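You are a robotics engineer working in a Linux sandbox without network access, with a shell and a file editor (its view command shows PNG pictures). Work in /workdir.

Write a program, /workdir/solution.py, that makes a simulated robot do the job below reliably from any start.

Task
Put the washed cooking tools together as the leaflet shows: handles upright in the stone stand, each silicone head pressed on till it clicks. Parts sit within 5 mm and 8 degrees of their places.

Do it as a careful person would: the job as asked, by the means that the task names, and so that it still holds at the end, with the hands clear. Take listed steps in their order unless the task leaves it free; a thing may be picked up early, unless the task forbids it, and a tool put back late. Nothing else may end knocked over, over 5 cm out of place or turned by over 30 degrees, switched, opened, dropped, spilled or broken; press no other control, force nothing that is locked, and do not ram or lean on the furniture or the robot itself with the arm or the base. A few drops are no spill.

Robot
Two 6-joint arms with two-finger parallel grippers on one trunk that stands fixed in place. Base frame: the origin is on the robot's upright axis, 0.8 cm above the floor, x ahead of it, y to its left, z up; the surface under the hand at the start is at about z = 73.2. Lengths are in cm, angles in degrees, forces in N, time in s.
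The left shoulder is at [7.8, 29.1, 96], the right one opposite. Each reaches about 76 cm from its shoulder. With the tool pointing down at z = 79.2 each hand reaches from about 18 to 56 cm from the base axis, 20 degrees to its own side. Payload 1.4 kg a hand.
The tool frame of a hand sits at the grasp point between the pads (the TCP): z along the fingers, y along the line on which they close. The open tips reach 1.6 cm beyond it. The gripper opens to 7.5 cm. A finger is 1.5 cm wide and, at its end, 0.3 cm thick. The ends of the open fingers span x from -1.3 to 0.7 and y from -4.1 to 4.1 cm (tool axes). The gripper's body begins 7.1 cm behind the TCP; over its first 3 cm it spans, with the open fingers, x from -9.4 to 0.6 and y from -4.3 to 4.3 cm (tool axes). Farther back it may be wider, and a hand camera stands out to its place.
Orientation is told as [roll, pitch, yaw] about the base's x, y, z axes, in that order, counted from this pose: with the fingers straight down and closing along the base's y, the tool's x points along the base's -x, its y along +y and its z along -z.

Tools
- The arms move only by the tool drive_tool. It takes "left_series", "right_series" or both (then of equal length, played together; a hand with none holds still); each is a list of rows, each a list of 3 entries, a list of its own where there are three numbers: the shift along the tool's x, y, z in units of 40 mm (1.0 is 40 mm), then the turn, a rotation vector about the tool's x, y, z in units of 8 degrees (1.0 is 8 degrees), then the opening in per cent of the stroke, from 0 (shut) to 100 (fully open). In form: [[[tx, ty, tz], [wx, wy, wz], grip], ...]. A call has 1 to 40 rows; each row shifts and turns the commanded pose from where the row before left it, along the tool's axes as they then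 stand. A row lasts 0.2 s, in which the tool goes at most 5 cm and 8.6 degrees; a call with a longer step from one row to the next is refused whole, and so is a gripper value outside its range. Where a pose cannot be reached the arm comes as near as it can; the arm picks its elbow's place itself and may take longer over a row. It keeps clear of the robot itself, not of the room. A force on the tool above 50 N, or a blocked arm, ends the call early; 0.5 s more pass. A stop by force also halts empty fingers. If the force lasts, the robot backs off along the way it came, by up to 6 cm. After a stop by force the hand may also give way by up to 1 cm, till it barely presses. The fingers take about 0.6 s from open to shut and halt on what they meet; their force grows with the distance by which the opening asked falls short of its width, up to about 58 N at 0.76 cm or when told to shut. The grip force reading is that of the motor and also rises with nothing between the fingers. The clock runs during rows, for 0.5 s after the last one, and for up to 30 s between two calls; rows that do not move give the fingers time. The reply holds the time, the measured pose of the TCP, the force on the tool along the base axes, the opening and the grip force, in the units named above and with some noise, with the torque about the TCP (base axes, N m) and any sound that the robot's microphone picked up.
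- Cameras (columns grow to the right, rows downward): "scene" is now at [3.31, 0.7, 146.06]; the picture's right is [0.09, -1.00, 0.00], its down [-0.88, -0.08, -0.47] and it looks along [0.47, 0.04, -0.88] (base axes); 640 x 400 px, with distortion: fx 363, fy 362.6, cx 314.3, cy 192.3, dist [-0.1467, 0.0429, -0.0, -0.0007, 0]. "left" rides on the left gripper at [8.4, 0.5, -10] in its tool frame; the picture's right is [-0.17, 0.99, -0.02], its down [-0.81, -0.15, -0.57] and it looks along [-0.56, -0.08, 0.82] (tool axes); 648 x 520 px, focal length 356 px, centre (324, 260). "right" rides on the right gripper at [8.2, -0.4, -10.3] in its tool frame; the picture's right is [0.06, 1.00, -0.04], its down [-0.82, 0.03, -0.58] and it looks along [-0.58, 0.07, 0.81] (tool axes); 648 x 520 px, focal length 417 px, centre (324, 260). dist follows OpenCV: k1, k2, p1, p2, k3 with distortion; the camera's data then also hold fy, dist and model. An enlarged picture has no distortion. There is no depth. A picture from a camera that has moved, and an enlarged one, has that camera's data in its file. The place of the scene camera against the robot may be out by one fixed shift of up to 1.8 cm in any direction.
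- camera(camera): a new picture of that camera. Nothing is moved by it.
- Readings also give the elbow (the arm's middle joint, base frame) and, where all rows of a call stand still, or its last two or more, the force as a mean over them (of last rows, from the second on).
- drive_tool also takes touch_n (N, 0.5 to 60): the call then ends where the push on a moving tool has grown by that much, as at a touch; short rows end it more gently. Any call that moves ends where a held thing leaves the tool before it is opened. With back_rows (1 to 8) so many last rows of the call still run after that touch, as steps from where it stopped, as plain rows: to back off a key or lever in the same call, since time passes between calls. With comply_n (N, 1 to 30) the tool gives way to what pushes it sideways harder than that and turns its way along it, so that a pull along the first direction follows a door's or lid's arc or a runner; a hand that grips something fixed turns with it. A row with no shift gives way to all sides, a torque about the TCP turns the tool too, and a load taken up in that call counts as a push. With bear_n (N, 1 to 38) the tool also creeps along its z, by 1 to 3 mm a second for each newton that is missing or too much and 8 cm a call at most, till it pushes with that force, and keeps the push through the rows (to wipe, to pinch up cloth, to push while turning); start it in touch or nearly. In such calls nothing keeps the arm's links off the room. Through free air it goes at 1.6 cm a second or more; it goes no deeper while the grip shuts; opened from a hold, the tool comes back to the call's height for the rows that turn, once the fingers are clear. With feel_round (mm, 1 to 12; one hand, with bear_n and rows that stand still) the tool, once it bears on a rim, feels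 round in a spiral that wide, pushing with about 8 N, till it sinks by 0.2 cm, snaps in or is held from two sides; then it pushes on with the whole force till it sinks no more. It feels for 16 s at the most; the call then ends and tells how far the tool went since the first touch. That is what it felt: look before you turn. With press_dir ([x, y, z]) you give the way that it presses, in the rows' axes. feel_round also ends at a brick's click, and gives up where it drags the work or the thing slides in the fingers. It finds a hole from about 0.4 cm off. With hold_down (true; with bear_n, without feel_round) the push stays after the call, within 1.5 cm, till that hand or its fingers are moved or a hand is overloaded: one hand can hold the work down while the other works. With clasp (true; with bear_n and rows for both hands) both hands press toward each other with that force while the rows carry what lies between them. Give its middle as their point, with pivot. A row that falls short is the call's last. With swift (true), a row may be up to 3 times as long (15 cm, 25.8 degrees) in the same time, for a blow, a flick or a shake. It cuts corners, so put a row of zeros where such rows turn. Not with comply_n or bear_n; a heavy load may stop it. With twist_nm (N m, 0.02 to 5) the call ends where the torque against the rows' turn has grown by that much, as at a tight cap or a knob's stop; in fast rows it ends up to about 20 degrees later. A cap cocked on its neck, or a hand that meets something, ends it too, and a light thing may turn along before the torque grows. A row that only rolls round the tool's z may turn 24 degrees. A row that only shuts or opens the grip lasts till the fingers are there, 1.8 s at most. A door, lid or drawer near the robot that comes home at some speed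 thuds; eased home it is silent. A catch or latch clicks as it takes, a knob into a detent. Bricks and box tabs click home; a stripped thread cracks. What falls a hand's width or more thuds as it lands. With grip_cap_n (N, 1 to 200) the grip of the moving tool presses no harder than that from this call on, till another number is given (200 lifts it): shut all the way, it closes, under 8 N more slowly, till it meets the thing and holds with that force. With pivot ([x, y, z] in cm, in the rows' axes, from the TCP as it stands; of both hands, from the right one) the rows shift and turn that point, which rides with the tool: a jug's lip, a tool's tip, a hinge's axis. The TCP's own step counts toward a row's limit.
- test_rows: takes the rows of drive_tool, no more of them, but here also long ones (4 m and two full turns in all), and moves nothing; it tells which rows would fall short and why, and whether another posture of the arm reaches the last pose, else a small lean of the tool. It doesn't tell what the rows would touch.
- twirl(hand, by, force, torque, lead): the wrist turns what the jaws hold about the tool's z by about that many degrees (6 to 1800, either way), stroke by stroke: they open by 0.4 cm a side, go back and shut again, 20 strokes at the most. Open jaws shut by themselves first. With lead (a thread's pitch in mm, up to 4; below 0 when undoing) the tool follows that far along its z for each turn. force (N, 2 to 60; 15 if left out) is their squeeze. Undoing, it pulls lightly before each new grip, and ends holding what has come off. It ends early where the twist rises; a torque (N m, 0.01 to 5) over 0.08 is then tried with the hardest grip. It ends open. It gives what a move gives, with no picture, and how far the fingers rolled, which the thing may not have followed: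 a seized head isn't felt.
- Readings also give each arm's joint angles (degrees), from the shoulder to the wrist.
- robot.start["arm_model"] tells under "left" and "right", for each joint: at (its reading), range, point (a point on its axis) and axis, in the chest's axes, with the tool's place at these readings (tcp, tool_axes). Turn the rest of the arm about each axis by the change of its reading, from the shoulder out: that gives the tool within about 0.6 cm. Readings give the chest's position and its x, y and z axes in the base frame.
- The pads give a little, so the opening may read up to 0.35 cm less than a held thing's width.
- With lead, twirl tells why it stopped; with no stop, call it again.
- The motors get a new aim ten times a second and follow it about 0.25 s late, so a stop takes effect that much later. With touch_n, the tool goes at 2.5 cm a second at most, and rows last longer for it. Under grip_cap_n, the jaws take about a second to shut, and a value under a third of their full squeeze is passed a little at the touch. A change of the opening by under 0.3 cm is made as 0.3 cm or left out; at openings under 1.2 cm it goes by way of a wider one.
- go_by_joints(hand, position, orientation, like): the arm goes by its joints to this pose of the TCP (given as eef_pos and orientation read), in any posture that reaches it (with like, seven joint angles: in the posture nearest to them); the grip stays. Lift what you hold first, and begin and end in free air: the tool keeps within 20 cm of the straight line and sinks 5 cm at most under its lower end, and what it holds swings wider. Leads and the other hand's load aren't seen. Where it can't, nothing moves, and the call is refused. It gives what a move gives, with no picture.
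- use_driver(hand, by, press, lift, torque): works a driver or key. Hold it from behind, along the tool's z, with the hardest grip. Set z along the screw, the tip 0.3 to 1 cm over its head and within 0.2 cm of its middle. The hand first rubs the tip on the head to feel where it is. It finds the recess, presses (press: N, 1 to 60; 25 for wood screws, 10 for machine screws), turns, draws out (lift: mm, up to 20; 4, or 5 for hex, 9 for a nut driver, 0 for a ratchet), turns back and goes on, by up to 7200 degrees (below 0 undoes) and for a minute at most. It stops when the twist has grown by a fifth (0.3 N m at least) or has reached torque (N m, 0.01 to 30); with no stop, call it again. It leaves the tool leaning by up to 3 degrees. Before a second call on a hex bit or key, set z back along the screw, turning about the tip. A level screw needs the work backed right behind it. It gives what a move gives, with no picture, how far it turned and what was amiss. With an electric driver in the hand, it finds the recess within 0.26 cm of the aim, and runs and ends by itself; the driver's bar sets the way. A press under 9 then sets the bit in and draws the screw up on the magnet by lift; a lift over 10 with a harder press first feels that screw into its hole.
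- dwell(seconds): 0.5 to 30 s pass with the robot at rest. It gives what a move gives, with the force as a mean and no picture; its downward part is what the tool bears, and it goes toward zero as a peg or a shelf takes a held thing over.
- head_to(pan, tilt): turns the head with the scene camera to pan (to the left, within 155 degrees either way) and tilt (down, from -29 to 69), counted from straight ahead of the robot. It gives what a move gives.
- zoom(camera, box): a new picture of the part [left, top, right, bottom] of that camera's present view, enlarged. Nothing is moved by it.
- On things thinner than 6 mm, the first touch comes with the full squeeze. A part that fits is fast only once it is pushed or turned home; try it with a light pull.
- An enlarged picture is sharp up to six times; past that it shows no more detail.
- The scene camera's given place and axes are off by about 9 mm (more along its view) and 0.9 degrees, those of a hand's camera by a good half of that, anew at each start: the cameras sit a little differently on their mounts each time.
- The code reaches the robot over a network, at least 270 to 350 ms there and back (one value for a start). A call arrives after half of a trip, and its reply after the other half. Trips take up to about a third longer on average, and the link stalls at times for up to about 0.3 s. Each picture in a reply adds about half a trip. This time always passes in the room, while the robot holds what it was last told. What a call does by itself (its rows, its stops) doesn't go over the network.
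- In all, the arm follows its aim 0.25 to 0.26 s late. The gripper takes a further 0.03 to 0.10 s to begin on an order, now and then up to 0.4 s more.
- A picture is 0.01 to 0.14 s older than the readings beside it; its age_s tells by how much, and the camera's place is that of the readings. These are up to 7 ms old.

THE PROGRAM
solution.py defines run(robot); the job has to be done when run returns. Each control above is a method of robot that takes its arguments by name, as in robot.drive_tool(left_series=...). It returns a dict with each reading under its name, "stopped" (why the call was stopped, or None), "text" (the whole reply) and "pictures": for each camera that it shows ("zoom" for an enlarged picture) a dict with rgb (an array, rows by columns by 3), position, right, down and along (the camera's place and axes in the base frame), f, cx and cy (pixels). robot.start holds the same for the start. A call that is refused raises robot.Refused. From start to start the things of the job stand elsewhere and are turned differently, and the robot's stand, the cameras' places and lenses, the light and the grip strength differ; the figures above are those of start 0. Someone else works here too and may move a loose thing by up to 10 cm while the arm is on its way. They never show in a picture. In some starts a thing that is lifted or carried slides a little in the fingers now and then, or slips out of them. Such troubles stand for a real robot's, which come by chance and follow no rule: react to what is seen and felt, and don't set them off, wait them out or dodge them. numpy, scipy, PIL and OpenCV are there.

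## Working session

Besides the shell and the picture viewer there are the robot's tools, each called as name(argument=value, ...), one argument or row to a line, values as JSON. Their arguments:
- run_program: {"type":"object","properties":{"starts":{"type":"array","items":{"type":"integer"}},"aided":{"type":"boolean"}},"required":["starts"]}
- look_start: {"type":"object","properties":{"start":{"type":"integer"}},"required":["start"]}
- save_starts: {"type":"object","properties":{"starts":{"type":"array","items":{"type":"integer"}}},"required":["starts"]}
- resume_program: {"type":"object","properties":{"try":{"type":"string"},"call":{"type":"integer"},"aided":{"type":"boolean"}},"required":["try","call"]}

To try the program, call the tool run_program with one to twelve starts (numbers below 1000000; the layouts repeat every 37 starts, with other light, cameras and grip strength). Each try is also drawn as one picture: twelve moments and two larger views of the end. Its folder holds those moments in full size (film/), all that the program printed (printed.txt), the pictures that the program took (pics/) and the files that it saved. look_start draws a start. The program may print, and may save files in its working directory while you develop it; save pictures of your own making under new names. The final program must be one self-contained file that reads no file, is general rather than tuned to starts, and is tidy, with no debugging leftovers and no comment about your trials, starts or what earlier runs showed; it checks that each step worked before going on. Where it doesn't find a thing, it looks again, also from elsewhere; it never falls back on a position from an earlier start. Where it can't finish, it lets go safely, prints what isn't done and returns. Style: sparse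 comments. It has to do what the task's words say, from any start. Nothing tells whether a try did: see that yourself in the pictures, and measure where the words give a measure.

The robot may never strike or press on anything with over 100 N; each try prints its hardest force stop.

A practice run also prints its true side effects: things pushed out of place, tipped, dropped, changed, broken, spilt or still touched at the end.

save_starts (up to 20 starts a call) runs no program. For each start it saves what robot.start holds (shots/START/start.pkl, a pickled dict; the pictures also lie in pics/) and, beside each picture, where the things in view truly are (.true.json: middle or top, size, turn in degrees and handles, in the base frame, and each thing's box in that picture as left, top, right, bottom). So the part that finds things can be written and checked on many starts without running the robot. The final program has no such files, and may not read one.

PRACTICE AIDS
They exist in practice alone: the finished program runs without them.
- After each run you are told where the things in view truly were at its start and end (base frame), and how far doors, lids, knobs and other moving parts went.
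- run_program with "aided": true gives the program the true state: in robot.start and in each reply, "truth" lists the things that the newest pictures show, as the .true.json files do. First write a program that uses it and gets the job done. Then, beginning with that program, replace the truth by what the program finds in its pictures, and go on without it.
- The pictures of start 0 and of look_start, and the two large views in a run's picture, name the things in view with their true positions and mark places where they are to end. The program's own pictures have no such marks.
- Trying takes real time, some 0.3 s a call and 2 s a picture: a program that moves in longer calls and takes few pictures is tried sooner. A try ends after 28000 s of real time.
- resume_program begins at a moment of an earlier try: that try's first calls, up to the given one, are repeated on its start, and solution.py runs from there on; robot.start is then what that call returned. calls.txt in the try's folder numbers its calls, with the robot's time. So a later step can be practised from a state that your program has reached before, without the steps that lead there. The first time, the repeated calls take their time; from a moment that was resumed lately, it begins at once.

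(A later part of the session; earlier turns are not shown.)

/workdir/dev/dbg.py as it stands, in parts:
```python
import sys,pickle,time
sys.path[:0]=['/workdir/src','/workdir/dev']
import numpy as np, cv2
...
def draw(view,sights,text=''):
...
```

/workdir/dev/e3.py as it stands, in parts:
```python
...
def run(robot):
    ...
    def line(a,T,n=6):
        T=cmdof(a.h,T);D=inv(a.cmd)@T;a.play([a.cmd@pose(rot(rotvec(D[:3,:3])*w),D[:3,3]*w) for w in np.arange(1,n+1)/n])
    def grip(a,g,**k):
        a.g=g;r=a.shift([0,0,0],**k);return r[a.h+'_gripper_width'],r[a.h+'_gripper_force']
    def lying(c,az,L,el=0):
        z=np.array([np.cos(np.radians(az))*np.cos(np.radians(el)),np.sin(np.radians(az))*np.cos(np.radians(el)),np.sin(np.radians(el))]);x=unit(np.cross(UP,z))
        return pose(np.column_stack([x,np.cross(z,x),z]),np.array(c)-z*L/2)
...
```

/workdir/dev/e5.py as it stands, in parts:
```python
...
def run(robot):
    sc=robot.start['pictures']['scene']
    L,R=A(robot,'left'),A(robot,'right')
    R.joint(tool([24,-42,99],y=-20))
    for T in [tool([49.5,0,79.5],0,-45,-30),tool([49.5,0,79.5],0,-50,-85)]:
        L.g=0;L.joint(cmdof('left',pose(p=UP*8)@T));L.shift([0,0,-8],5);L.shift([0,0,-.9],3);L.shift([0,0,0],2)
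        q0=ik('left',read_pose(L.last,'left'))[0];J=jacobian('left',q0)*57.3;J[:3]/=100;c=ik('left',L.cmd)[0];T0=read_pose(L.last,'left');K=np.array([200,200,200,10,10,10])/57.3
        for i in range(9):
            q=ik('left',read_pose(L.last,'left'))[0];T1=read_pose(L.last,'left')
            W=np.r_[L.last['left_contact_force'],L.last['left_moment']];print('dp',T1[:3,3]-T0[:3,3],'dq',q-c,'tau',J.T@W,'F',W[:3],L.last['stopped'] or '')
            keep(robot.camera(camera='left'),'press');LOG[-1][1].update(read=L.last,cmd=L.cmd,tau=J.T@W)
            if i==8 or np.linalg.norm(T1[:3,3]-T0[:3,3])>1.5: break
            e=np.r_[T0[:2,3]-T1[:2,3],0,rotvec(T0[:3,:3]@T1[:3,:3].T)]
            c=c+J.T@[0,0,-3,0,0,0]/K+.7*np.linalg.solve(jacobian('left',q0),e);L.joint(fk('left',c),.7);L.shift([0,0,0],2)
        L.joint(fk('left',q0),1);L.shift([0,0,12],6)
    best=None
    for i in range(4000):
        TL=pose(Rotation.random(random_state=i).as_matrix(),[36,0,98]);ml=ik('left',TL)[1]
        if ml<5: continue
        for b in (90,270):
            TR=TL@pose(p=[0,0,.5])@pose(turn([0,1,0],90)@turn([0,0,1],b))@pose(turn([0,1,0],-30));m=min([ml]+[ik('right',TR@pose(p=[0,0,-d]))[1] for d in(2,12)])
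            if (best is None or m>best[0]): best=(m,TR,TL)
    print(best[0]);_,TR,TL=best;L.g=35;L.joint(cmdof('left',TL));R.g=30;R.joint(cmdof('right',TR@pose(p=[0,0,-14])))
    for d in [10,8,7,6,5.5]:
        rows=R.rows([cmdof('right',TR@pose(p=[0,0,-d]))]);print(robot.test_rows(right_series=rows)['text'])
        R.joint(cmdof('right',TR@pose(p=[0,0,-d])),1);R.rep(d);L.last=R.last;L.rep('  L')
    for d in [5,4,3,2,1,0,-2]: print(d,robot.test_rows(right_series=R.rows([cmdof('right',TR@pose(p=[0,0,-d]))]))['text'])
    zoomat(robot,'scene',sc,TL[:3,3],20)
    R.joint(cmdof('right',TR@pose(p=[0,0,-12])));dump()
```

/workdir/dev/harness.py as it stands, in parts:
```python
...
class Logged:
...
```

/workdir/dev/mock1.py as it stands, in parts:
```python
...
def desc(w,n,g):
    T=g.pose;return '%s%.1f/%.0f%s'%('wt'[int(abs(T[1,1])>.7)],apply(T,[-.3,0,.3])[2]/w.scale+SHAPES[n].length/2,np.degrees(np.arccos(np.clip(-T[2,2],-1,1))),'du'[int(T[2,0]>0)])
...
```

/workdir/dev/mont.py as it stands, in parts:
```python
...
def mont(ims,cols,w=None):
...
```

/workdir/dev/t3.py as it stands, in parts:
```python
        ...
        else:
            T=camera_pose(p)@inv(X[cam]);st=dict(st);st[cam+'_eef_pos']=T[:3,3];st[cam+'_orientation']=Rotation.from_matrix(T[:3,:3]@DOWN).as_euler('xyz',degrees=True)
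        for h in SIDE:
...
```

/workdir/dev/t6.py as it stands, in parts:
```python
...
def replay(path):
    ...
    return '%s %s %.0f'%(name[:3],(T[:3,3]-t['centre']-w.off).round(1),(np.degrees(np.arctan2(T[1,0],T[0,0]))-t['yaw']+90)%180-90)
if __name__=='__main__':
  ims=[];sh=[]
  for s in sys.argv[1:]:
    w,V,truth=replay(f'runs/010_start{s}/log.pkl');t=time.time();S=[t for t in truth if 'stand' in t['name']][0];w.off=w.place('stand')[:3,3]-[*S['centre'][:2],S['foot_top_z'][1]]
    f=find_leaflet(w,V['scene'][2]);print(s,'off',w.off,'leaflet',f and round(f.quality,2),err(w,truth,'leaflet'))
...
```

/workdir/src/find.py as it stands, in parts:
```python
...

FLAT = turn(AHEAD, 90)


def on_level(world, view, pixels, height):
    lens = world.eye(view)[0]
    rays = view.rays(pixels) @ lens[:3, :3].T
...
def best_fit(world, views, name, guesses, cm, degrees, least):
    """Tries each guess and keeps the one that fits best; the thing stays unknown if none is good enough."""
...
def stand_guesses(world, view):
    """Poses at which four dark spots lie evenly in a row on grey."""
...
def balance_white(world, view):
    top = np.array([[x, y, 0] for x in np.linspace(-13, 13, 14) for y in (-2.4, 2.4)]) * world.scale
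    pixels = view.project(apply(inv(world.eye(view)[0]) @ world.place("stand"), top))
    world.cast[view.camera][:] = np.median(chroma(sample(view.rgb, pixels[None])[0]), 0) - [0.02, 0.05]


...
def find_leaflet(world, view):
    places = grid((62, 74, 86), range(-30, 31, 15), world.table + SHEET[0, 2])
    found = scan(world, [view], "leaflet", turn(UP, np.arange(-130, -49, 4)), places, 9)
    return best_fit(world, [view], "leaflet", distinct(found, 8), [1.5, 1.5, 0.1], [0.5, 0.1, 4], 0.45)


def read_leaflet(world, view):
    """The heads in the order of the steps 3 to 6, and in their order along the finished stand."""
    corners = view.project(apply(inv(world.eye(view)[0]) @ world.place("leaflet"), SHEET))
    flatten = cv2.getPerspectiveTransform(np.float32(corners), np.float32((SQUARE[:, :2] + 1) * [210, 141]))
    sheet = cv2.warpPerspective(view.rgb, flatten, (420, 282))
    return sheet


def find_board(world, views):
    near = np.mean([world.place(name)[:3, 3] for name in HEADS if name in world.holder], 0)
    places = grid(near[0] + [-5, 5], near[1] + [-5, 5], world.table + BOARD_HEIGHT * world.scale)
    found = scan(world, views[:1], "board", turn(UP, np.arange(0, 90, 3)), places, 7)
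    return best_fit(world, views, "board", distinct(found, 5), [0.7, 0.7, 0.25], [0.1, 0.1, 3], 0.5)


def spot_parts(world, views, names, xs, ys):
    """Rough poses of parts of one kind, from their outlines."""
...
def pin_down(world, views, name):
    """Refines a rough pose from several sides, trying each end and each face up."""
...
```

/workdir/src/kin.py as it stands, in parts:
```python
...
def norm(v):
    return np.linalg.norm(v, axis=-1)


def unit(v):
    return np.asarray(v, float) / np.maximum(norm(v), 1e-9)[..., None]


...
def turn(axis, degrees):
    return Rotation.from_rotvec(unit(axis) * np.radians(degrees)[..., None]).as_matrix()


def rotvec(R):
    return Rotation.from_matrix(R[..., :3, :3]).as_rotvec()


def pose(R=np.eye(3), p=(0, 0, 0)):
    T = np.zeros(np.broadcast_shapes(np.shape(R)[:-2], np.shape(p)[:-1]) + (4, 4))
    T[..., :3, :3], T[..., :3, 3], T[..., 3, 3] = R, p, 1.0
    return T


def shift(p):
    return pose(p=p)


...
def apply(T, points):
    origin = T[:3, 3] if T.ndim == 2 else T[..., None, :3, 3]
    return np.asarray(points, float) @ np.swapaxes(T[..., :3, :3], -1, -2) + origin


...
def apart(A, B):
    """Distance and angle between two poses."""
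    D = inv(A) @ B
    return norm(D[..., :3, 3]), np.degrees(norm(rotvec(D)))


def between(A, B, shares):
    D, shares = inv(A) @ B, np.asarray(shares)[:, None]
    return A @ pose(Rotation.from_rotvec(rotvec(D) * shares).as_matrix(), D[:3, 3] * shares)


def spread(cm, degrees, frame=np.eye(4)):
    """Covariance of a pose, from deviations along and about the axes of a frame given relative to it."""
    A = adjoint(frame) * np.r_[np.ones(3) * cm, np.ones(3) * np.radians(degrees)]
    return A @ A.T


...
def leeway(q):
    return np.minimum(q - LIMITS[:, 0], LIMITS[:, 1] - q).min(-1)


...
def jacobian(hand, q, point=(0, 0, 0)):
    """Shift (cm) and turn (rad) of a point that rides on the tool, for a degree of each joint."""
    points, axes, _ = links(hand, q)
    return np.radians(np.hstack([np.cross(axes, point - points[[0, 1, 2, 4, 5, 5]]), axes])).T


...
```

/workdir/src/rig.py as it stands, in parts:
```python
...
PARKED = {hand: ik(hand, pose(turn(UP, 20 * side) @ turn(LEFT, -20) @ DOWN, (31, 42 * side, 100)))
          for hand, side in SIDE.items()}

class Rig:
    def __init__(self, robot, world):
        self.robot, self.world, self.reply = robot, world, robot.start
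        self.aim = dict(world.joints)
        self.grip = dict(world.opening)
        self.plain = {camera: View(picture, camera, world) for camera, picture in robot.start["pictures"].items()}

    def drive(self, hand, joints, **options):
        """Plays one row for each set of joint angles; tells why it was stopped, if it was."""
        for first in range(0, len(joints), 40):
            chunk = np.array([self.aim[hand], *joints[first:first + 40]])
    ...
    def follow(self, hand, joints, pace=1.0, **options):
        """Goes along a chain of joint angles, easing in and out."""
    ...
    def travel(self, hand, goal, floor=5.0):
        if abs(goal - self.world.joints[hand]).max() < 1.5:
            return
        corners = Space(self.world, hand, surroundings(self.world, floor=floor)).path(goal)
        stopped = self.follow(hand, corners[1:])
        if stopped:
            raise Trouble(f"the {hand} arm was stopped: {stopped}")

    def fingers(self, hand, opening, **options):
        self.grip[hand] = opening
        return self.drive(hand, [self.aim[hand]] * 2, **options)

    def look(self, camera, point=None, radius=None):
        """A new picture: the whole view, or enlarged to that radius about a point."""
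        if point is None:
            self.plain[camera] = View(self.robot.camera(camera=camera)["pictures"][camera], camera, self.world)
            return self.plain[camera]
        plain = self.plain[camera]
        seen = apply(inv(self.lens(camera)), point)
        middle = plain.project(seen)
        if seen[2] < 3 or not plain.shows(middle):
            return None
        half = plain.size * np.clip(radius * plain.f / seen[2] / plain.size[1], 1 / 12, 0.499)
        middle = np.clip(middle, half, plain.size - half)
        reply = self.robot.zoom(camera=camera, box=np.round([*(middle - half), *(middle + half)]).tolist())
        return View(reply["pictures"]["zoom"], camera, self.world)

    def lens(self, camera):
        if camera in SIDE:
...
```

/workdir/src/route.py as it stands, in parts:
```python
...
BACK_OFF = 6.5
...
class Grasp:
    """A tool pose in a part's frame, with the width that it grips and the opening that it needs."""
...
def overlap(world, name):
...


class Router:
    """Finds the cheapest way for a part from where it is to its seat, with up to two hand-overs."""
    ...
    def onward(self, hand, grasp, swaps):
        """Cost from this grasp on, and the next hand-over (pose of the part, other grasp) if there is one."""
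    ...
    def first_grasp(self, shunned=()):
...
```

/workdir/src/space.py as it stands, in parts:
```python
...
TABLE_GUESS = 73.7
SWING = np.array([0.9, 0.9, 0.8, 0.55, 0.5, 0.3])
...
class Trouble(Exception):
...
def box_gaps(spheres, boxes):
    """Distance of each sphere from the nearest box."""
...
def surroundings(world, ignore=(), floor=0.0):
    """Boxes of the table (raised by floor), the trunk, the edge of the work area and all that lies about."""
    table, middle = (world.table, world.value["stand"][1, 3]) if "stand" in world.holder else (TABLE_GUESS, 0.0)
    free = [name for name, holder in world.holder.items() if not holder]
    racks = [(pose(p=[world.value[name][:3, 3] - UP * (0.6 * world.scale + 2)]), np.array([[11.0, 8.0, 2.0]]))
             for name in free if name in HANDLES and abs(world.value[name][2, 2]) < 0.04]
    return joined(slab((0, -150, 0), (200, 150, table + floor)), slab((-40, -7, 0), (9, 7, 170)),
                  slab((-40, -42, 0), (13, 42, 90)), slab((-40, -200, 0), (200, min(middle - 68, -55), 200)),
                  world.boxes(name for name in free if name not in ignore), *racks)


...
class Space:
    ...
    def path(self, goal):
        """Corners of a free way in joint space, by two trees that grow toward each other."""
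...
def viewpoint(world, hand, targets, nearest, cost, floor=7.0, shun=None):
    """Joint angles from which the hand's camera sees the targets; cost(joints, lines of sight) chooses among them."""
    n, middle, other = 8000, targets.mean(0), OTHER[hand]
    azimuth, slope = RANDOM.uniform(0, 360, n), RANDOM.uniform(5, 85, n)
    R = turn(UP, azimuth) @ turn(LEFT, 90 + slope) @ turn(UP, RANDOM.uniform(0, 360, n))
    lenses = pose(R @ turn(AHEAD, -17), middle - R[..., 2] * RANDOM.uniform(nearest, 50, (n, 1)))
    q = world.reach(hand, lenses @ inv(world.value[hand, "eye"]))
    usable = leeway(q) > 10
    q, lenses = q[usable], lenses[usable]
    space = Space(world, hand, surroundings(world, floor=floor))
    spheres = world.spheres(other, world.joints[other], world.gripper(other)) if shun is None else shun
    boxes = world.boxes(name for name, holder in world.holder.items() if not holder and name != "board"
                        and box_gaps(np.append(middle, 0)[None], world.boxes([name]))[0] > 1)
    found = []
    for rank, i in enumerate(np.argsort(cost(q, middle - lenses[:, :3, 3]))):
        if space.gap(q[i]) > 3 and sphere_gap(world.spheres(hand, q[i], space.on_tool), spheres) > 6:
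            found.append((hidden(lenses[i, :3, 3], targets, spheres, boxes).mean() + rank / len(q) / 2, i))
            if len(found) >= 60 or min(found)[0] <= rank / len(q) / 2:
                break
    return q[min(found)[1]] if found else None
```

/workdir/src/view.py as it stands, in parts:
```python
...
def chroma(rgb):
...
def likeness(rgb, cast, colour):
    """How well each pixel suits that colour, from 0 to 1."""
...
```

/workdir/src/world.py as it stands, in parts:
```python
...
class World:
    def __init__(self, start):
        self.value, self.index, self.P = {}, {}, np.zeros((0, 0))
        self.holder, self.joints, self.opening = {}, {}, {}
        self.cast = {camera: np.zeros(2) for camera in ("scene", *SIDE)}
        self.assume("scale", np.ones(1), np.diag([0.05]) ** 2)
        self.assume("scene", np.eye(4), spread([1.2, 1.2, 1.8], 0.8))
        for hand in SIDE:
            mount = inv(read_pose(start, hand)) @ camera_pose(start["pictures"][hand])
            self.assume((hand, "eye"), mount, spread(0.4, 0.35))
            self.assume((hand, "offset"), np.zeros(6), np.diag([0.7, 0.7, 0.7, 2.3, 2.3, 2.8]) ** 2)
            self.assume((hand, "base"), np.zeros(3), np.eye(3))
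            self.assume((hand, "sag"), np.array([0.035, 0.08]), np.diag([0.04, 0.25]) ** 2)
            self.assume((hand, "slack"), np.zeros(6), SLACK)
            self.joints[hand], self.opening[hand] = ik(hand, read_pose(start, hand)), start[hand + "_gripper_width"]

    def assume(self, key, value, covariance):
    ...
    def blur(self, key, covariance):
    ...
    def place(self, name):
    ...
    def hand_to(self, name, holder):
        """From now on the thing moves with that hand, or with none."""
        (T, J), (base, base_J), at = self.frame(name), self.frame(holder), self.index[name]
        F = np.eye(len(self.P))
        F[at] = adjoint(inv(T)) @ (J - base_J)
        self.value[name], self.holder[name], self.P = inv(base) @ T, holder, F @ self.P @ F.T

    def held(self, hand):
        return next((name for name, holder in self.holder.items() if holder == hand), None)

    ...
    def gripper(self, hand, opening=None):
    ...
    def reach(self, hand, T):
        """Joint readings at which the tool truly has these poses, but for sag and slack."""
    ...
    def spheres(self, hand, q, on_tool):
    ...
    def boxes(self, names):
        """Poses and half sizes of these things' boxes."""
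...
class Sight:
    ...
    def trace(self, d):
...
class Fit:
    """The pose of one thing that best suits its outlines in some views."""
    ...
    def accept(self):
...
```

```bash
cd /workdir && export OMP_NUM_THREADS=1 && python - <<'EOF'
import re
def sub(path,a,b):
    s=open(path).read();assert s.count(a)==1,(path,a,s.count(a));open(path,'w').write(s.replace(a,b))
sub('src/world.py','''    def held(self, hand):
''','''    def lying(self):
        return [name for name, holder in self.holder.items() if holder not in SIDE]

    def held(self, hand):
''')
sub('src/world.py','"""From now on the thing moves with that hand, or with none."""','"""From now on the thing moves with that hand or thing, or with none."""')
sub('src/space.py','''    free = [name for name, holder in world.holder.items() if not holder]
    racks = [(pose(p=[world.value[name][:3, 3] - UP * (0.6 * world.scale + 2)]), np.array([[11.0, 8.0, 2.0]]))
             for name in free if name in HANDLES and abs(world.value[name][2, 2]) < 0.04]
''','''    free = world.lying()
    racks = [(pose(p=[world.value[name][:3, 3] - UP * (0.6 * world.scale + 2)]), np.array([[11.0, 8.0, 2.0]]))
             for name in free if name in HANDLES and abs(world.value[name][2, 2]) < 0.04]
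''')
sub('src/space.py','''    boxes = world.boxes(name for name, holder in world.holder.items() if not holder and name != "board"
                        and box_gaps(''','''    boxes = world.boxes(name for name in world.lying()
                        if name != "board" and box_gaps(''')
sub('src/rig.py','''

class Rig:''','''
DRAG = np.array([0.08, 0.16, 0.12, 0.24, 0.29, 0.28])
STIFFNESS = np.array([5.0, 5.0, 5.0, 0.19, 0.19, 0.19])


class Rig:''')
sub('src/rig.py','''    def fingers(self''','''    def glide(self, hand, goal, pace=0.35):
        """Goes in a straight line to a true pose, with each joint's aim ahead by what its friction keeps back."""
        here, now = self.world.place(hand), self.world.joints[hand]
        cm, degrees = apart(here, goal)
        joints = self.world.reach(hand, between(here, goal, np.linspace(0, 1, int(2 * cm + degrees / 2) + 2)))
        moves = joints[1:] - joints[0]
        if leeway(now + moves).min() < min(leeway(now), 0) - 1:
            raise Trouble(f"the {hand} arm does not reach")
        lead = np.where(abs(moves) > 0.03, DRAG * np.sign(np.diff(joints, axis=0)), (self.aim[hand] - now).clip(-DRAG, DRAG))
        stopped = self.follow(hand, now + moves + lead, pace)
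        if stopped:
            raise Trouble(f"the {hand} arm was stopped: {stopped}")

    def settle(self, hand, goal, point=(0, 0, 0), pace=0.35):
        """Glides to a pose, and makes up for what a point in the tool's frame is still short of it."""
        self.glide(hand, goal, pace)
        for _ in range(3):
            at = apply(self.world.place(hand), point)
            miss = apply(goal, point) - at
            if norm(miss) < 0.06:
                break
            now = self.world.joints[hand]
            step = np.linalg.solve(jacobian(hand, now, at)[:3, :3], miss)
            lead = (self.aim[hand] - now)[:3]
            lead = np.where(abs(step) > 0.03, np.sign(step) * np.maximum(np.sign(step) * lead, 0.7 * DRAG[:3]), lead)
            self.drive(hand, [np.r_[now[:3] + step + lead, self.aim[hand][3:]]])

    def bear(self, hand, upright, point, newtons):
        """Pushes down through a point by so much more, leading the soft joints so that the reading keeps to its line."""
        now = self.world.joints[hand]
        read = fk(hand, now)
        J = jacobian(hand, now, apply(read, point))
        astray = np.r_[(apply(upright, point) - apply(read, point))[:2], 0, rotvec(upright @ inv(read))]
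        give = -np.degrees(J[2]) / 100 * newtons / STIFFNESS
        return self.follow(hand, [self.aim[hand] + give + 0.7 * np.linalg.lstsq(J, astray, rcond=1e-3)[0]], 0.4)

    def fingers(self''')
sub('src/rig.py','''    def look(self''','''    def turn_head(self, pan, tilt):
        self.world.read(self.robot.head_to(pan=pan, tilt=tilt))
        self.look("scene")

    def look(self''')
sub('src/find.py','''    return sheet
''','''    cast = np.median(chroma(sheet).reshape(-1, 2), 0)
    likes = {name: cv2.blur(likeness(sheet, cast, name) * norm(chroma(sheet) - cast).clip(0, 0.6), (13, 25)) for name in HEADS}
    return [max(itertools.permutations(HEADS), key=lambda order: sum(likes[name][y, x] for name, (x, y) in zip(order, spots)))
            for spots in (STEP_ICONS, FINISHED_ROW)]
''')
sub('src/find.py','''FLAT = turn(AHEAD, 90)
''','''FLAT = turn(AHEAD, 90)
# Places on the leaflet's face, in mm from its top left corner.
STEP_ICONS = [(295, 35), (397, 35), (93, 161), (195, 161)]
FINISHED_ROW = [(230, 186), (250, 189), (270, 192), (290, 198)]
''')
EOF
cat > dev/t8.py <<'EOF'
from t6 import *
for s in sys.argv[1:]:
    w,V,truth=replay(f'runs/010_start{s}/log.pkl')
    f=find_leaflet(w,V['scene'][2]);print(s,read_leaflet(w,V['scene'][2]))
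EOF
python dev/t8.py 1 3 4 7 8 9
cat > src/job.py <<'EOF'
from route import *

# ---- The job ----

TILES = [(43, 40), (46, 2), (43, -34)]
XS, YS = range(26, 75, 12), range(-54, 67, 12)


class Job:
    def __init__(self, robot):
        self.world = World(robot.start)
        self.rig = Rig(robot, self.world)
        self.hole, self.shunned = {}, []

    def park(self, floor=8.0):
        for hand in sorted(SIDE, key=lambda hand: bool(self.world.held(hand))):
            self.rig.travel(hand, PARKED[hand], floor)

    def tiles(self):
        return [self.rig.look("scene", (*at, TABLE_GUESS + 2), 20) for at in TILES]

    def views_of(self, hand, targets, count, floor=13.0):
        """Pictures of some points from several sides, by a hand's camera."""
        world, sides = self.world, []

        def cost(q, lines):
            fresh = np.min([norm(unit(lines) - side) for side in sides] + [np.full(len(q), 0.8)], 0)
            way = norm((q - world.joints[hand]) * SWING)
            return 0.03 * norm(lines) + 2 * (unit(lines)[:, 2] + 0.75).clip(0) + 0.01 * way - fresh

        for _ in range(count):
            q = viewpoint(world, hand, targets, 24, cost, floor)
            if q is not None:
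                self.rig.travel(hand, q, floor)
                sides.append(unit(targets.mean(0) - self.rig.lens(hand)[:3, 3]))
                yield self.rig.look(hand)

    def calibrate(self, hand):
        """Learns an arm's errors by looking at the stand in unlike postures."""
        world, postures = self.world, []

        def cost(q, lines):
            fresh = np.min([norm((q - p) * SWING) for p in postures] + [np.full(len(q), 55)], 0)
            way = norm((q - world.joints[hand]) * SWING)
            return norm(lines) + 60 * (unit(lines)[:, 2] + 0.7).clip(0) + 0.35 * way - fresh

        for _ in range(5):
            q = viewpoint(world, hand, apply(world.place("stand"), SHAPES["stand"].holes), 22, cost, 13)
            if q is not None:
                self.rig.travel(hand, q, 13)
                postures.append(q)
                view = self.rig.look(hand)
                if measure(world, [view], "stand", 0.55):
                    balance_white(world, view)

    def survey(self):
        world, rig = self.world, self.rig
        for hand in SIDE:
            measure(world, [rig.plain[hand]], hand, 0.5)
        self.park(14)
        rig.turn_head(4, 53)
        tiles = self.tiles()
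        if not best_fit(world, tiles[1:2], "stand", stand_guesses(world, tiles[1]), 1.5, [0.05, 0.05, 2], 0.5):
            raise Trouble("the stand is not in sight")
        measure(world, tiles[1:2], "stand")
        balance_white(world, tiles[1])
        view = rig.look("scene", world.place("stand")[:3, 3] + [27, 0, 9], 32)
        if not find_leaflet(world, view):
            raise Trouble("the leaflet is not in sight")
        self.steps, self.row = read_leaflet(world, view)
        for names in [HANDLES] + [[name] for name in HEADS]:
            spot_parts(world, tiles, names, XS, YS)
        for hand, names in (("left", HANDLES), ("right", HEADS)):
            self.calibrate(hand)
            names = [name for name in names if name in world.holder]
            views = tiles + list(self.views_of(hand, np.array([world.place(name)[:3, 3] for name in names]), 3))
            for name in names:
                pin_down(world, views, name)
            if hand == "left":
                rig.travel(hand, PARKED[hand], 13)
        find_board(world, views[2:])

    def base(self, name):
        return "stand" if name in HANDLES else next(h for h in HANDLES if self.hole.get(h) == self.hole[name])

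    def seat(self, name):
        world = self.world
        top = SHAPES["stand"].holes[self.hole[name]] if name in HANDLES else UP * SHAPES[HANDLES[0]].length / 2
        return world.place(self.base(name)) @ shift((top + UP * SHAPES[name].length / 2) * world.scale - UP * overlap(world, name))

    def pick(self, name):
        world, rig = self.world, self.rig
        route = next(filter(None, (Router(world, name, self.seat(name), ease).first_grasp(self.shunned) for ease in (0, 1))), None)
        if not route:
            raise Trouble(f"no way to take {name} to its seat")
        _, hand, grasp = route
        rig.travel(OTHER[hand], PARKED[OTHER[hand]])
        rig.grip[hand] = STROKE
        rig.travel(hand, world.reach(hand, world.place(name) @ grasp.pose @ shift(-UP * BACK_OFF)))
        for back in (2.5, 0):
            world.blur(name, spread(0.15, 1.5))
            if not measure(world, [rig.look(hand)], name):
                raise Trouble(f"{name} is not where it was")
            rig.grip[hand] = grasp.opening
            rig.settle(hand, world.place(name) @ grasp.pose @ shift(-UP * back))
        self.grip(hand, name, grasp)
        rig.glide(hand, shift(UP * 6) @ world.place(hand))
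        self.check_hold(name)

    def grip(self, hand, name, grasp):
        world, rig = self.world, self.rig
        rig.fingers(hand, 0, grip_cap_n=12)
        rig.fingers(hand, 0, grip_cap_n=200)
        world.holder[name] = hand
        world.assume(name, inv(grasp.pose), spread([0.1, 0.05, 0.1], [2, 2, 2], grasp.pose))
        self.grasp = grasp

    def check_hold(self, name, cameras=("scene",)):
        world, rig = self.world, self.rig
        hand, middle = world.holder[name], world.place(name)[:3, 3]
        views = [view for view in [rig.look(hand)] + [rig.look(c, middle, SHAPES[name].length * 0.75) for c in cameras] if view]
        for wide in (1, 5):
            world.blur(name, spread([0.25, 0.02, 0.25], [0.5, 3, 0.5], inv(world.value[name])) * wide ** 2)
            if measure(world, views, name):
                return views
        raise Trouble(f"{name} is not seen in the hand")

    def pass_on(self, name):
        """Hands the part over if its route asks for that; tells whether it did."""
        world, rig = self.world, self.rig
        giver = world.holder[name]
        taker, given = OTHER[giver], Grasp(world, name, inv(world.value[name]), self.grasp.cost)
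        for ease, swaps in itertools.product((0, 1), (1, 2)):
            cost, swap = Router(world, name, self.seat(name), ease).onward(giver, given, swaps)
            if np.isfinite(cost):
                break
        else:
            raise Trouble(f"no way to take {name} to its seat")
        if not swap:
            return False
        spot, taken = swap
        rig.travel(taker, PARKED[taker])
        rig.travel(giver, world.reach(giver, spot @ given.pose))
        rig.fingers(taker, taken.opening)
        rig.travel(taker, world.reach(taker, spot @ taken.pose @ shift(-UP * BACK_OFF)))
        self.check_hold(name, ("scene", taker))
        rig.settle(taker, world.place(name) @ taken.pose)
        self.grip(taker, name, taken)
        rig.fingers(giver, given.opening)
        rig.glide(giver, world.place(giver) @ shift(-UP * BACK_OFF))
        self.check_hold(name, ("scene", giver))
        return True

    def set_in(self, name):
        world, rig = self.world, self.rig
        hand, base, depth = world.holder[name], self.base(name), overlap(world, name)
        other, foot = OTHER[hand], -UP * SHAPES[name].length / 2 * world.scale

        def above(height):
            return shift(UP * (depth + height)) @ self.seat(name) @ inv(world.value[name])

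        def observe():
            views = self.check_hold(name, ("scene", other))
            if not measure(world, views, base):
                raise Trouble(f"{base} is not where it was")
            miss = apply(inv(self.seat(name)) @ world.place(name), foot) - foot
            self.note(name, miss)
            return miss

        hover = world.reach(hand, above(2.5))
        entry = apply(self.seat(name), foot) + UP * depth
        own = unit((entry - apply(above(0), world.value[hand, "eye"][:3, 3])) * [1, 1, 0])
        shun = world.spheres(hand, world.reach(hand, np.array([above(2.5), above(-depth), above(-depth) @ shift(-UP * BACK_OFF)])), world.gripper(hand)).reshape(-1, 4)
        rig.travel(other, PARKED[other])
        q = viewpoint(world, other, entry + np.outer([-1, 0.5, 2, 4], UP), 20, lambda q, lines: 0.04 * norm(lines) + abs(unit(lines) @ own)
                      + 2 * (-unit(lines)[:, 2] - 0.6).clip(0) + 0.003 * norm((q - world.joints[other]) * SWING), shun=shun)
        if q is not None:
            rig.travel(other, q)
        rig.travel(hand, hover)
        observe()
        for _ in range(4):
            rig.settle(hand, above(0.5), apply(world.value[name], foot), 0.25)
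            if norm(observe()[:2]) < 0.1:
                break
        rig.glide(hand, above(-0.7), 0.2)
        observe()
        rig.glide(hand, above(0.3 - depth), 0.2)
        observe()
        upright = fk(hand, world.joints[hand])
        for n in range(3 if name in HANDLES else 9):
            rig.bear(hand, upright, apply(world.value[name], foot), 3)
            observe()
        self.note("unload", 0)
        rig.glide(hand, world.place(hand))
        observe()
        grasp = Grasp(world, name, inv(world.value[name]))
        rig.fingers(hand, grasp.opening)
        world.hand_to(name, base)
        rig.glide(hand, world.place(hand) @ shift(-UP * BACK_OFF))
        world.blur(name, spread(0.15, 1.5))
        views = [view for view in [rig.look(hand)] + [rig.look(c, world.place(name)[:3, 3], 14) for c in ("scene", other)] if view]
        measure(world, views, name)
        measure(world, views, base)
        self.note(name, apply(inv(self.seat(name)) @ world.place(name), foot) - foot)

    def note(self, name, miss):
        pass

    def assemble(self, name):
        self.pick(name)
        while self.pass_on(name):
            pass
        self.set_in(name)

    def work(self):
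        world = self.world
        self.survey()
        holes = apply(world.place("stand"), SHAPES["stand"].holes)
        order = [0, 1, 2, 3][::1 if holes[0, 0] > holes[3, 0] else -1]
        for name, hole in zip(HANDLES + self.steps, order + order[::-1]):
            self.hole[name] = hole
            self.assemble(name)
EOF
cat > dev/wrap.py <<'EOF'
"""Dev wrapper: logs every call, traces the job, draws the fits."""
import sys,time,traceback,os
sys.path[:0]=['/workdir/src','/workdir/dev']
import numpy as np,cv2
import job,find,world as W,rig as RG
from job import *
from harness import Logged,End
from dbg import draw,mont
from mock1 import desc
def go(robot,out='.',replay=None,upto=None,pics=False):
    R=Logged(robot,replay,upto);f=open(out+'/trace.txt','w');J=job.Job(R);w=J.world;t0=time.time()
    def log(*a): print('%4d %5.0f'%(R.n,R.time),*a,file=f,flush=True)
    m0=find.measure
    def measure(world,views,name,least=.65):
        fit=Fit(world,views,name);ok=fit.quality>=least
        if ok: fit.accept()
        log('   fit',name,' '.join('%s%d:%.2f'%(s.view.camera[0],len(s.points),q) for s,q in zip(fit.sights,fit.qualities)),'S%.0f'%fit.surprise,'' if ok else 'FAILED')
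        if pics and views:
            os.makedirs(out+'/fits',exist_ok=True);cv2.imwrite(out+'/fits/%04d_%s.jpg'%(R.n,name.replace(' ','')),mont([draw(v,fit.sights,'%d %s'%(R.n,v.camera)) for v in views],min(3,len(views)),560))
        return ok
    find.measure=job.measure=measure
    def traced(cls,n):
        g=getattr(cls,n)
        def h(s,*a,**k):
            if n=='grip':
                r=g(s,*a,**k);log('GRIP',a[0],a[1],desc(w,a[1],a[2]),'width %.2f read %.2f force %.0f'%(a[2].width,w.opening[a[0]],s.rig.reply[a[0]+'_gripper_force']));return r
            log(n.upper(),*[x for x in a if isinstance(x,(str,list,tuple))]);return g(s,*a,**k)
        setattr(cls,n,h)
    for n in ('pick','grip','pass_on','set_in','survey','locate','recover','put_down','press','let_go'):
        if hasattr(job.Job,n): traced(job.Job,n)
    d0=RG.Rig.drive;known=set(R.start)
    def drive(s,hand,joints,**o):
        try: return d0(s,hand,joints,**o)
        finally:
            r=s.reply;ex={k:v for k,v in r.items() if k not in known and 'allow a turn' not in k and k!='truth' and 'mean' not in k}
            log('      .',hand[0],len(joints),np.round(r[hand+'_eef_pos'],1),'lag',s.aim[hand]-w.joints[hand],'F',r[hand+'_contact_force'],'g',r[hand+'_gripper_width'],ex or '',r['stopped'] or '')
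    RG.Rig.drive=drive
    def note(s,name,miss):
        if name not in w.holder: return log(name)
        D=inv(s.seat(name))@w.place(name);log('  MISS',name,miss,np.degrees(rotvec(D)).round(1))
    job.Job.note=note
    try: J.work()
    except End as e: log('END',e)
    except Exception: log(traceback.format_exc());print(traceback.format_exc()[-300:])
    print('calls',R.n,'pics',R.pics,'robot',R.time,'real',round(time.time()-t0),'cpu',round(time.process_time()))
    return J
if __name__=='__main__':
    d=sys.argv[1];os.makedirs('/workdir/view/rp',exist_ok=True);os.system('rm -rf /workdir/view/rp/fits')
    J=go(None,'/workdir/view/rp',f'/workdir/runs/{d}/log.pkl',int(sys.argv[2]) if len(sys.argv)>2 else None,True)
EOF
cat > solution.py <<'EOF'
import sys;sys.path[:0]=['/workdir/dev']
import wrap
def run(robot): wrap.go(robot,pics=True)
EOF
```

```text
1 [('pink', 'green', 'yellow', 'blue'), ('pink', 'green', 'yellow', 'blue')]
3 [('pink', 'green', 'yellow', 'blue'), ('pink', 'green', 'yellow', 'blue')]
4 [('pink', 'green', 'yellow', 'blue'), ('pink', 'green', 'yellow', 'blue')]
7 [('pink', 'green', 'yellow', 'blue'), ('pink', 'green', 'yellow', 'blue')]
8 [('pink', 'green', 'yellow', 'blue'), ('pink', 'green', 'yellow', 'blue')]
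9 [('pink', 'green', 'yellow', 'blue'), ('pink', 'green', 'yellow', 'blue')]
```

run_program(
  starts=[0,1,3],
)

```text
start 0: the program ran to its end; ended at 623 s after 425 calls; force stops 0; side effects: utensil spatula is still touched; picture: runs/011_start0/film.png
truly, at the start (base frame, cm): stone utensil stand middle [50.0, -0.1, 75.3], turned -101.0 degrees; beech handle middle [39.7, 44.1, 76.1], turned -56.0 degrees; beech handle middle [44.1, 39.5, 76.1], turned -74.0 degrees; beech handle middle [45.6, 35.3, 76.1], turned -71.0 degrees; beech handle middle [45.8, 29.0, 76.1], turned -84.0 degrees; pink spatula head middle [40.9, -42.5, 79.4], turned 56.0 degrees; green turner head middle [38.4, -28.4, 79.5], turned -114.0 degrees; yellow scraper head middle [40.0, -38.7, 75.0], turned 124.0 degrees; blue brush head middle [35.5, -21.1, 74.6], turned -86.0 degrees; pegged drying board middle [40.7, -34.5, 74.6], turned -114.0 degrees; ribbed drying board middle [44.2, 37.6, 74.3], turned -67.0 degrees; leaflet middle [70.9, 0.9, 86.4], turned -84.0 degrees
truly, at the end (base frame, cm): stone utensil stand middle [50.0, -0.1, 75.3], turned -101.0 degrees; beech handle middle [52.1, 10.7, 83.6], turned 79.0 degrees; beech handle middle [49.3, -3.8, 83.6], turned 78.0 degrees; beech handle middle [50.7, 3.5, 83.6], turned 78.0 degrees; beech handle middle [48.2, -10.7, 83.7], turned 79.0 degrees; pink spatula head middle [48.1, -10.6, 98.3], turned -100.0 degrees; green turner head middle [38.4, -28.4, 79.5], turned -114.0 degrees; yellow scraper head middle [40.0, -38.7, 75.0], turned 124.0 degrees; blue brush head middle [35.5, -21.1, 74.6], turned -86.0 degrees; leaflet middle [70.9, 0.9, 86.4], turned -84.0 degrees; pegged drying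 board middle [40.7, -34.5, 74.6], turned -114.0 degrees
                                                                  ~^^^^^^^^^^
  File "/workdir/src/job.py", line 186, in set_in
    observe()
    ~~~~~~~^^
  File "/workdir/src/job.py", line 165, in observe
    raise Trouble(f"{base} is not where it was")
space.Trouble: handle 4 is not where it was

calls 425 pics 206 robot 621.5 real 794 cpu 43

start 1: the program ran to its end; ended at 528 s after 355 calls; force stops 0; side effects: utensil handle2 is still touched; picture: runs/011_start1/film.png
truly, at the start (base frame, cm): stone utensil stand middle [48.0, -1.0, 76.5], turned -52.0 degrees; beech handle middle [47.0, 45.5, 77.2], turned 78.0 degrees; beech handle middle [46.1, 41.2, 77.2], turned 78.0 degrees; beech handle middle [45.2, 36.9, 77.2], turned 78.0 degrees; beech handle middle [44.7, 31.2, 77.2], turned -88.0 degrees; pink spatula head middle [51.8, -29.9, 80.2], turned 95.0 degrees; green turner head middle [42.7, -22.3, 80.2], turned -85.0 degrees; yellow scraper head middle [57.7, -28.8, 75.8], turned -67.0 degrees; blue brush head middle [48.0, -34.1, 76.3], turned 164.0 degrees; ribbed drying board middle [46.2, 38.8, 75.6], turned -102.0 degrees; pegged drying board middle [47.3, -26.1, 75.8], turned -85.0 degrees
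truly, at the end (base frame, cm): stone utensil stand middle [47.4, -1.5, 76.5], turned -52.0 degrees; beech handle middle [53.5, -9.4, 84.0], turned 126.0 degrees; beech handle middle [49.4, -4.1, 84.0], turned 126.0 degrees; beech handle middle [41.3, 6.4, 84.0], turned 126.0 degrees; beech handle middle [45.3, 1.2, 84.0], turned 128.0 degrees; pink spatula head middle [51.8, -29.9, 80.2], turned 95.0 degrees; green turner head middle [42.7, -22.3, 80.2], turned -85.0 degrees; yellow scraper head middle [57.7, -28.8, 75.8], turned -67.0 degrees; blue brush head middle [48.0, -34.1, 76.3], turned 164.0 degrees; ribbed drying board middle [46.2, 38.8, 75.6], turned -102.0 degrees; pegged drying board middle [47.3, -26.1, 75.8], turned -85.0 degrees; leaflet middle [84.1, 14.4, 87.8], turned -92.0 degrees
                                                                     ~^^^^^^^^^^
  File "/workdir/src/job.py", line 192, in set_in
    observe()
    ~~~~~~~^^
  File "/workdir/src/job.py", line 165, in observe
    raise Trouble(f"{base} is not where it was")
space.Trouble: stand is not where it was

calls 355 pics 172 robot 526.4 real 665 cpu 36

start 3: the program ran to its end; ended at 612 s after 432 calls; force stops 0; side effects: utensil spatula is still touched; picture: runs/011_start3/film.png
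truly, at the start (base frame, cm): stone utensil stand middle [44.3, 7.9, 76.3], turned 25.0 degrees; beech handle middle [45.5, 44.1, 77.0], turned -72.0 degrees; beech handle middle [48.0, 40.0, 77.0], turned -69.0 degrees; beech handle middle [50.6, 35.1, 77.0], turned -64.0 degrees; beech handle middle [51.5, 31.1, 77.0], turned -62.0 degrees; pink spatula head middle [52.4, -22.1, 80.3], turned 115.0 degrees; green turner head middle [38.8, -19.3, 80.4], turned -68.0 degrees; yellow scraper head middle [43.6, -11.9, 75.9], turned -104.0 degrees; blue brush head middle [57.5, -27.1, 75.5], turned -154.0 degrees; ribbed drying board middle [48.8, 37.0, 75.3], turned -62.0 degrees; pegged drying board middle [44.7, -21.8, 75.6], turned -68.0 degrees
truly, at the end (base frame, cm): stone utensil stand middle [44.3, 7.9, 76.3], turned 25.0 degrees; beech handle middle [34.5, 3.2, 84.4], turned 25.0 degrees; beech handle middle [41.0, 6.3, 84.4], turned 27.0 degrees; beech handle middle [54.1, 12.5, 84.4], turned 24.0 degrees; beech handle middle [47.5, 9.4, 84.4], turned 28.0 degrees; pink spatula head middle [32.8, 2.5, 103.2], turned -159.0 degrees; green turner head middle [38.8, -19.3, 80.4], turned -68.0 degrees; yellow scraper head middle [43.6, -11.9, 75.9], turned -104.0 degrees; blue brush head middle [57.5, -27.1, 75.5], turned -154.0 degrees; ribbed drying board middle [48.8, 37.1, 75.3], turned -62.0 degrees; pegged drying board middle [44.7, -21.8, 75.6], turned -68.0 degrees
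ne 180, in set_in
    observe()
    ~~~~~~~^^
  File "/workdir/src/job.py", line 163, in observe
    views = self.check_hold(name, ("scene", other))
  File "/workdir/src/job.py", line 126, in check_hold
    raise Trouble(f"{name} is not seen in the hand")
space.Trouble: pink is not seen in the hand

calls 432 pics 203 robot 610.4 real 767 cpu 42
```

```bash
cd /workdir && awk '/PICK handle 1/,/PICK handle 2/' runs/011_start0/trace.txt | cut -c1-170
```

```text
  41    98 PICK handle 1
  42   108       . r 16 [ 31.  -42.1  99.9] lag [ 0.18 -0.1  -0.14  0.21  0.26  0.45] F [3.5, 0.0, 0.8] g 7.49  
  43   110       . l 7 [34.4 40.2 83.8] lag [-0.15  0.15  0.56 -0.62  0.34  0.18] F [-0.6, -1.4, 1.4] g 7.49  
  44   110    fit handle 1 l165:0.99 S1 
  45   113       . l 6 [34.2 40.3 79.9] lag [-0.03  0.35  0.07 -0.4   0.25  0.09] F [-0.3, -0.6, 2.0] g 3.51  
  46   114       . l 1 [34.3 40.4 79.8] lag [-0.02  0.36  0.01 -0.48  0.27  0.13] F [-3.1, -0.9, 1.6] g 3.51  
  47   114    fit handle 1 l168:0.99 S1 
  48   117       . l 5 [34.1 40.4 77.3] lag [ 0.01  0.26  0.1  -0.36  0.34  0.15] F [0.1, 1.2, 1.4] g 3.51  
  49   118       . l 1 [34.1 40.5 77.2] lag [ 0.01  0.08  0.03 -0.43  0.39  0.22] F [-2.9, -1.4, 0.9] g 3.51  
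  50   119       . l 1 [34.2 40.5 77.2] lag [ 0.01 -0.14  0.09 -0.2   0.31  0.12] F [2.5, 0.9, -1.4] g 3.51  
  51   120       . l 1 [34.1 40.5 77.2] lag [ 0.05 -0.1   0.07 -0.19  0.31  0.19] F [2.9, 0.8, -1.3] g 3.51  
  52   122       . l 2 [34.1 40.5 77.3] lag [ 0.01 -0.01  0.1  -0.26  0.09  0.24] F [-0.3, 0.7, -0.7] g 1.9  
  53   124       . l 2 [34.1 40.5 77.3] lag [ 0.02 -0.    0.06 -0.23  0.09  0.14] F [0.1, 0.9, 0.5] g 1.85  
  53   124 GRIP left handle 1 w3.3/90d width 1.97 read 1.85 force 50
  54   126       . l 7 [34.2 40.6 83.4] lag [ 0.06 -0.27  0.33 -0.19  0.11  0.19] F [0.2, -1.0, -2.0] g 1.85  
  56   126    fit handle 1 l106:0.97 s53:0.96 S1 
  56   126 PASS_ON handle 1
  57   133       . l 22 [46.2 20.  92.1] lag [ 0.09 -0.42  0.59 -1.09 -0.45 -0.08] F [3.1, 0.8, -2.1] g 1.85  
  58   134       . r 2 [ 31.  -42.1  99.9] lag [ 0.31 -0.15 -0.01  0.13  0.24  0.39] F [0.1, -0.4, -1.3] g 3.51  
  59   140       . r 24 [45.   9.7 97.7] lag [ 0.08  0.49 -0.64  0.31 -0.47 -0.82] F [-1.1, -1.2, 2.1] g 3.51  
  62   140    fit handle 1 l149:0.96 s127:0.99 r155:0.99 S7 
  63   144       . r 8 [43.8 16.6 97.1] lag [-0.08  0.05 -0.46  1.07 -0.08 -0.11] F [-3.6, -2.8, 0.1] g 3.51  
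  64   145       . r 1 [43.8 16.4 96.7] lag [ 0.04 -0.25  0.05 -0.02  0.11  0.04] F [0.7, 0.1, -2.4] g 3.51  
  65   146       . r 1 [43.9 16.5 97.2] lag [ 0.04 -0.21 -0.12 -0.08  0.03 -0.03] F [-0.5, -0.3, -2.9] g 3.51  
  66   148       . r 2 [43.9 16.5 97.4] lag [ 0.04 -0.13  0.2  -0.59  0.19  0.48] F [0.7, -0.8, -1.0] g 1.9  
  67   150       . r 2 [43.9 16.5 97.4] lag [ 0.03 -0.    0.08 -0.72  0.04  0.67] F [-0.7, -1.2, 0.4] g 1.85  
  67   150 GRIP right handle 1 w9.0/60d width 1.98 read 1.85 force 58
  68   152       . l 2 [46.2 19.9 92.3] lag [-0.03 -0.18  0.37 -0.56 -0.47 -0.27] F [3.1, 1.1, -0.3] g 3.54  
  69   155       . l 10 [43.1 25.1 94.3] lag [-0.42 -0.05 -0.27  1.09 -0.59 -0.98] F [0.3, -1.7, -2.6] g 3.54  
  72   155    fit handle 1 r117:0.73 s151:0.99 l156:0.96 S4 
  72   155 PASS_ON handle 1
  72   155 SET_IN handle 1
  73   161       . l 19 [ 31.2  42.  100.1] lag [ 0.05 -0.22  0.48 -0.09  0.3   0.23] F [-3.1, -2.4, -3.0] g 3.54  
  74   166       . l 16 [48.5 29.4 90. ] lag [-0.06 -0.1   0.57 -0.45 -0.2  -0.22] F [-5.2, -1.5, -0.4] g 3.54  
  75   171       . r 21 [51.3 11.3 89.1] lag [ 0.04  0.03 -0.14  0.36  0.35  0.5 ] F [-4.4, -8.1, -0.6] g 1.85  
  78   171    fit handle 1 r84:0.90 l110:0.92 S3 
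  78   171    fit stand r74:0.04 s27:0.96 l158:0.90 S20 
  78   171   MISS handle 1 [ 0.29 -0.15  4.82] [-0.8 -1.3  2.4]
  79   174       . r 4 [51.2 11.3 87.7] lag [ 0.14  0.47 -0.95  0.4   0.7   0.56] F [3.4, 4.8, 0.6] g 1.85  
  80   175       . r 1 [51.5 11.4 88.2] lag [-0.05  0.01  0.37 -0.43  0.28 -0.04] F [-3.6, -3.8, 0.2] g 1.85  
  81   176       . r 1 [51.1 11.1 87.5] lag [ 0.03  0.54 -1.42  0.25  0.27 -0.05] F [6.8, 9.2, 0.2] g 1.85  
  82   178       . r 1 [51.4 11.4 88. ] lag [ 0.04  0.58 -1.45  0.61  0.21  0.03] F [-3.3, -5.1, 0.8] g 1.85  
  85   178    fit handle 1 r93:0.85 l112:0.88 S2 
  85   178    fit stand r122:0.73 l157:0.92 S11 
  85   178   MISS handle 1 [-0.17  0.06  3.69] [ 0.4  0.6 -0.1]
  86   181       . r 3 [51.3 11.1 87.6] lag [-0.02  0.37 -0.89  0.34 -0.12  0.01] F [4.6, 8.4, -0.7] g 1.85  
  87   182       . r 1 [51.4 11.5 88.2] lag [-0.1   0.14  0.15 -0.18 -0.21 -0.06] F [-2.8, -6.3, -0.4] g 1.85  
  88   183       . r 1 [51.4 11.4 87.9] lag [-0.08 -0.4   1.32 -0.98 -0.22 -0.08] F [-4.4, -7.0, -0.5] g 1.85  
  91   183    fit handle 1 r87:0.87 l109:0.91 S1 
  91   183    fit stand r122:0.73 l160:0.92 S3 
  91   183   MISS handle 1 [-0.09 -0.02  3.67] [-0.1 -0.2  0.5]
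  92   187       . r 5 [51.4 11.3 86.6] lag [-0.1  -0.    0.4  -0.45  0.15  0.26] F [-0.6, -2.2, -0.2] g 1.85  
  95   187    fit handle 1 r85:0.91 l76:0.87 S1 
  95   187    fit stand r111:0.67 l145:0.94 S1 
  95   187   MISS handle 1 [ 0.03 -0.02  2.38] [ 0.  -0.1  0.1]
  96   190       . r 5 [51.5 11.2 84.5] lag [-0.01  0.53 -0.67  0.38  0.22  0.51] F [-0.6, 0.1, 1.2] g 1.85  
  99   190    fit handle 1 r67:0.86 l57:0.83 S2 
  99   190    fit stand r117:0.69 l151:0.90 S5 
  99   190   MISS handle 1 [0.03 0.   0.21] [0.  0.1 0.2]
 100   194       . r 3 [51.4 11.2 83.8] lag [ 0.02  0.34 -0.69  2.06 -0.89 -0.05] F [6.6, 7.9, -0.3] g 1.85  
 103   194    fit handle 1 r66:0.80 l55:0.82 S1 
 103   194    fit stand r127:0.67 l155:0.89 S6 
 103   194   MISS handle 1 [ 0.02 -0.03 -0.47] [-0.4  0.3  0.2]
 104   197       . r 3 [51.4 11.2 83.6] lag [ 0.07  0.7  -0.59  3.22 -1.86 -0.28] F [4.3, 4.5, 4.6] g 1.85  
 107   197    fit handle 1 r64:0.80 l49:0.91 S2 
 107   197    fit stand r126:0.67 l155:0.88 S21 
 107   197   MISS handle 1 [ 0.02 -0.03 -0.51] [-0.4  0.3  0.5]
 108   200       . r 3 [51.2 11.3 83.5] lag [-0.02  1.52 -1.46  5.18 -2.9  -0.16] F [2.6, 3.2, 7.7] g 1.85  
 111   200    fit handle 1 r64:0.79 l49:0.93 S3 
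 111   200    fit stand r128:0.66 l154:0.88 S30 
 111   200   MISS handle 1 [ 0.02 -0.02 -0.5 ] [-0.1  0.3  0.9]
 111   200 unload
 112   204       . r 5 [51.3 11.2 83.7] lag [-0.05  0.59 -0.84  1.13 -0.88 -0.01] F [-3.8, -7.4, 1.8] g 1.85  
 115   204    fit handle 1 r68:0.80 l54:0.88 S4 
 115   204    fit stand r130:0.69 l154:0.88 S16 
 115   204   MISS handle 1 [ 0.04 -0.01 -0.43] [0.2 0.5 0.6]
 116   208       . r 2 [51.1 11.1 83.4] lag [-0.08  0.7  -1.6   1.21 -0.56 -0.09] F [1.2, 3.1, 0.0] g 3.54  
 117   210       . r 8 [45.4 12.5 86.4] lag [-0.09 -0.07 -0.38  0.33  0.23  0.08] F [1.3, 1.3, -0.2] g 3.54  
 120   210    fit handle 1 r127:0.95 s70:0.92 l114:0.99 S26 
 120   210    fit stand r117:0.73 s30:0.97 l153:0.88 S5 
 120   210   MISS handle 1 [ 0.06 -0.   -0.39] [-0.2  0.  -1.4]
 120   210 PICK handle 2
```

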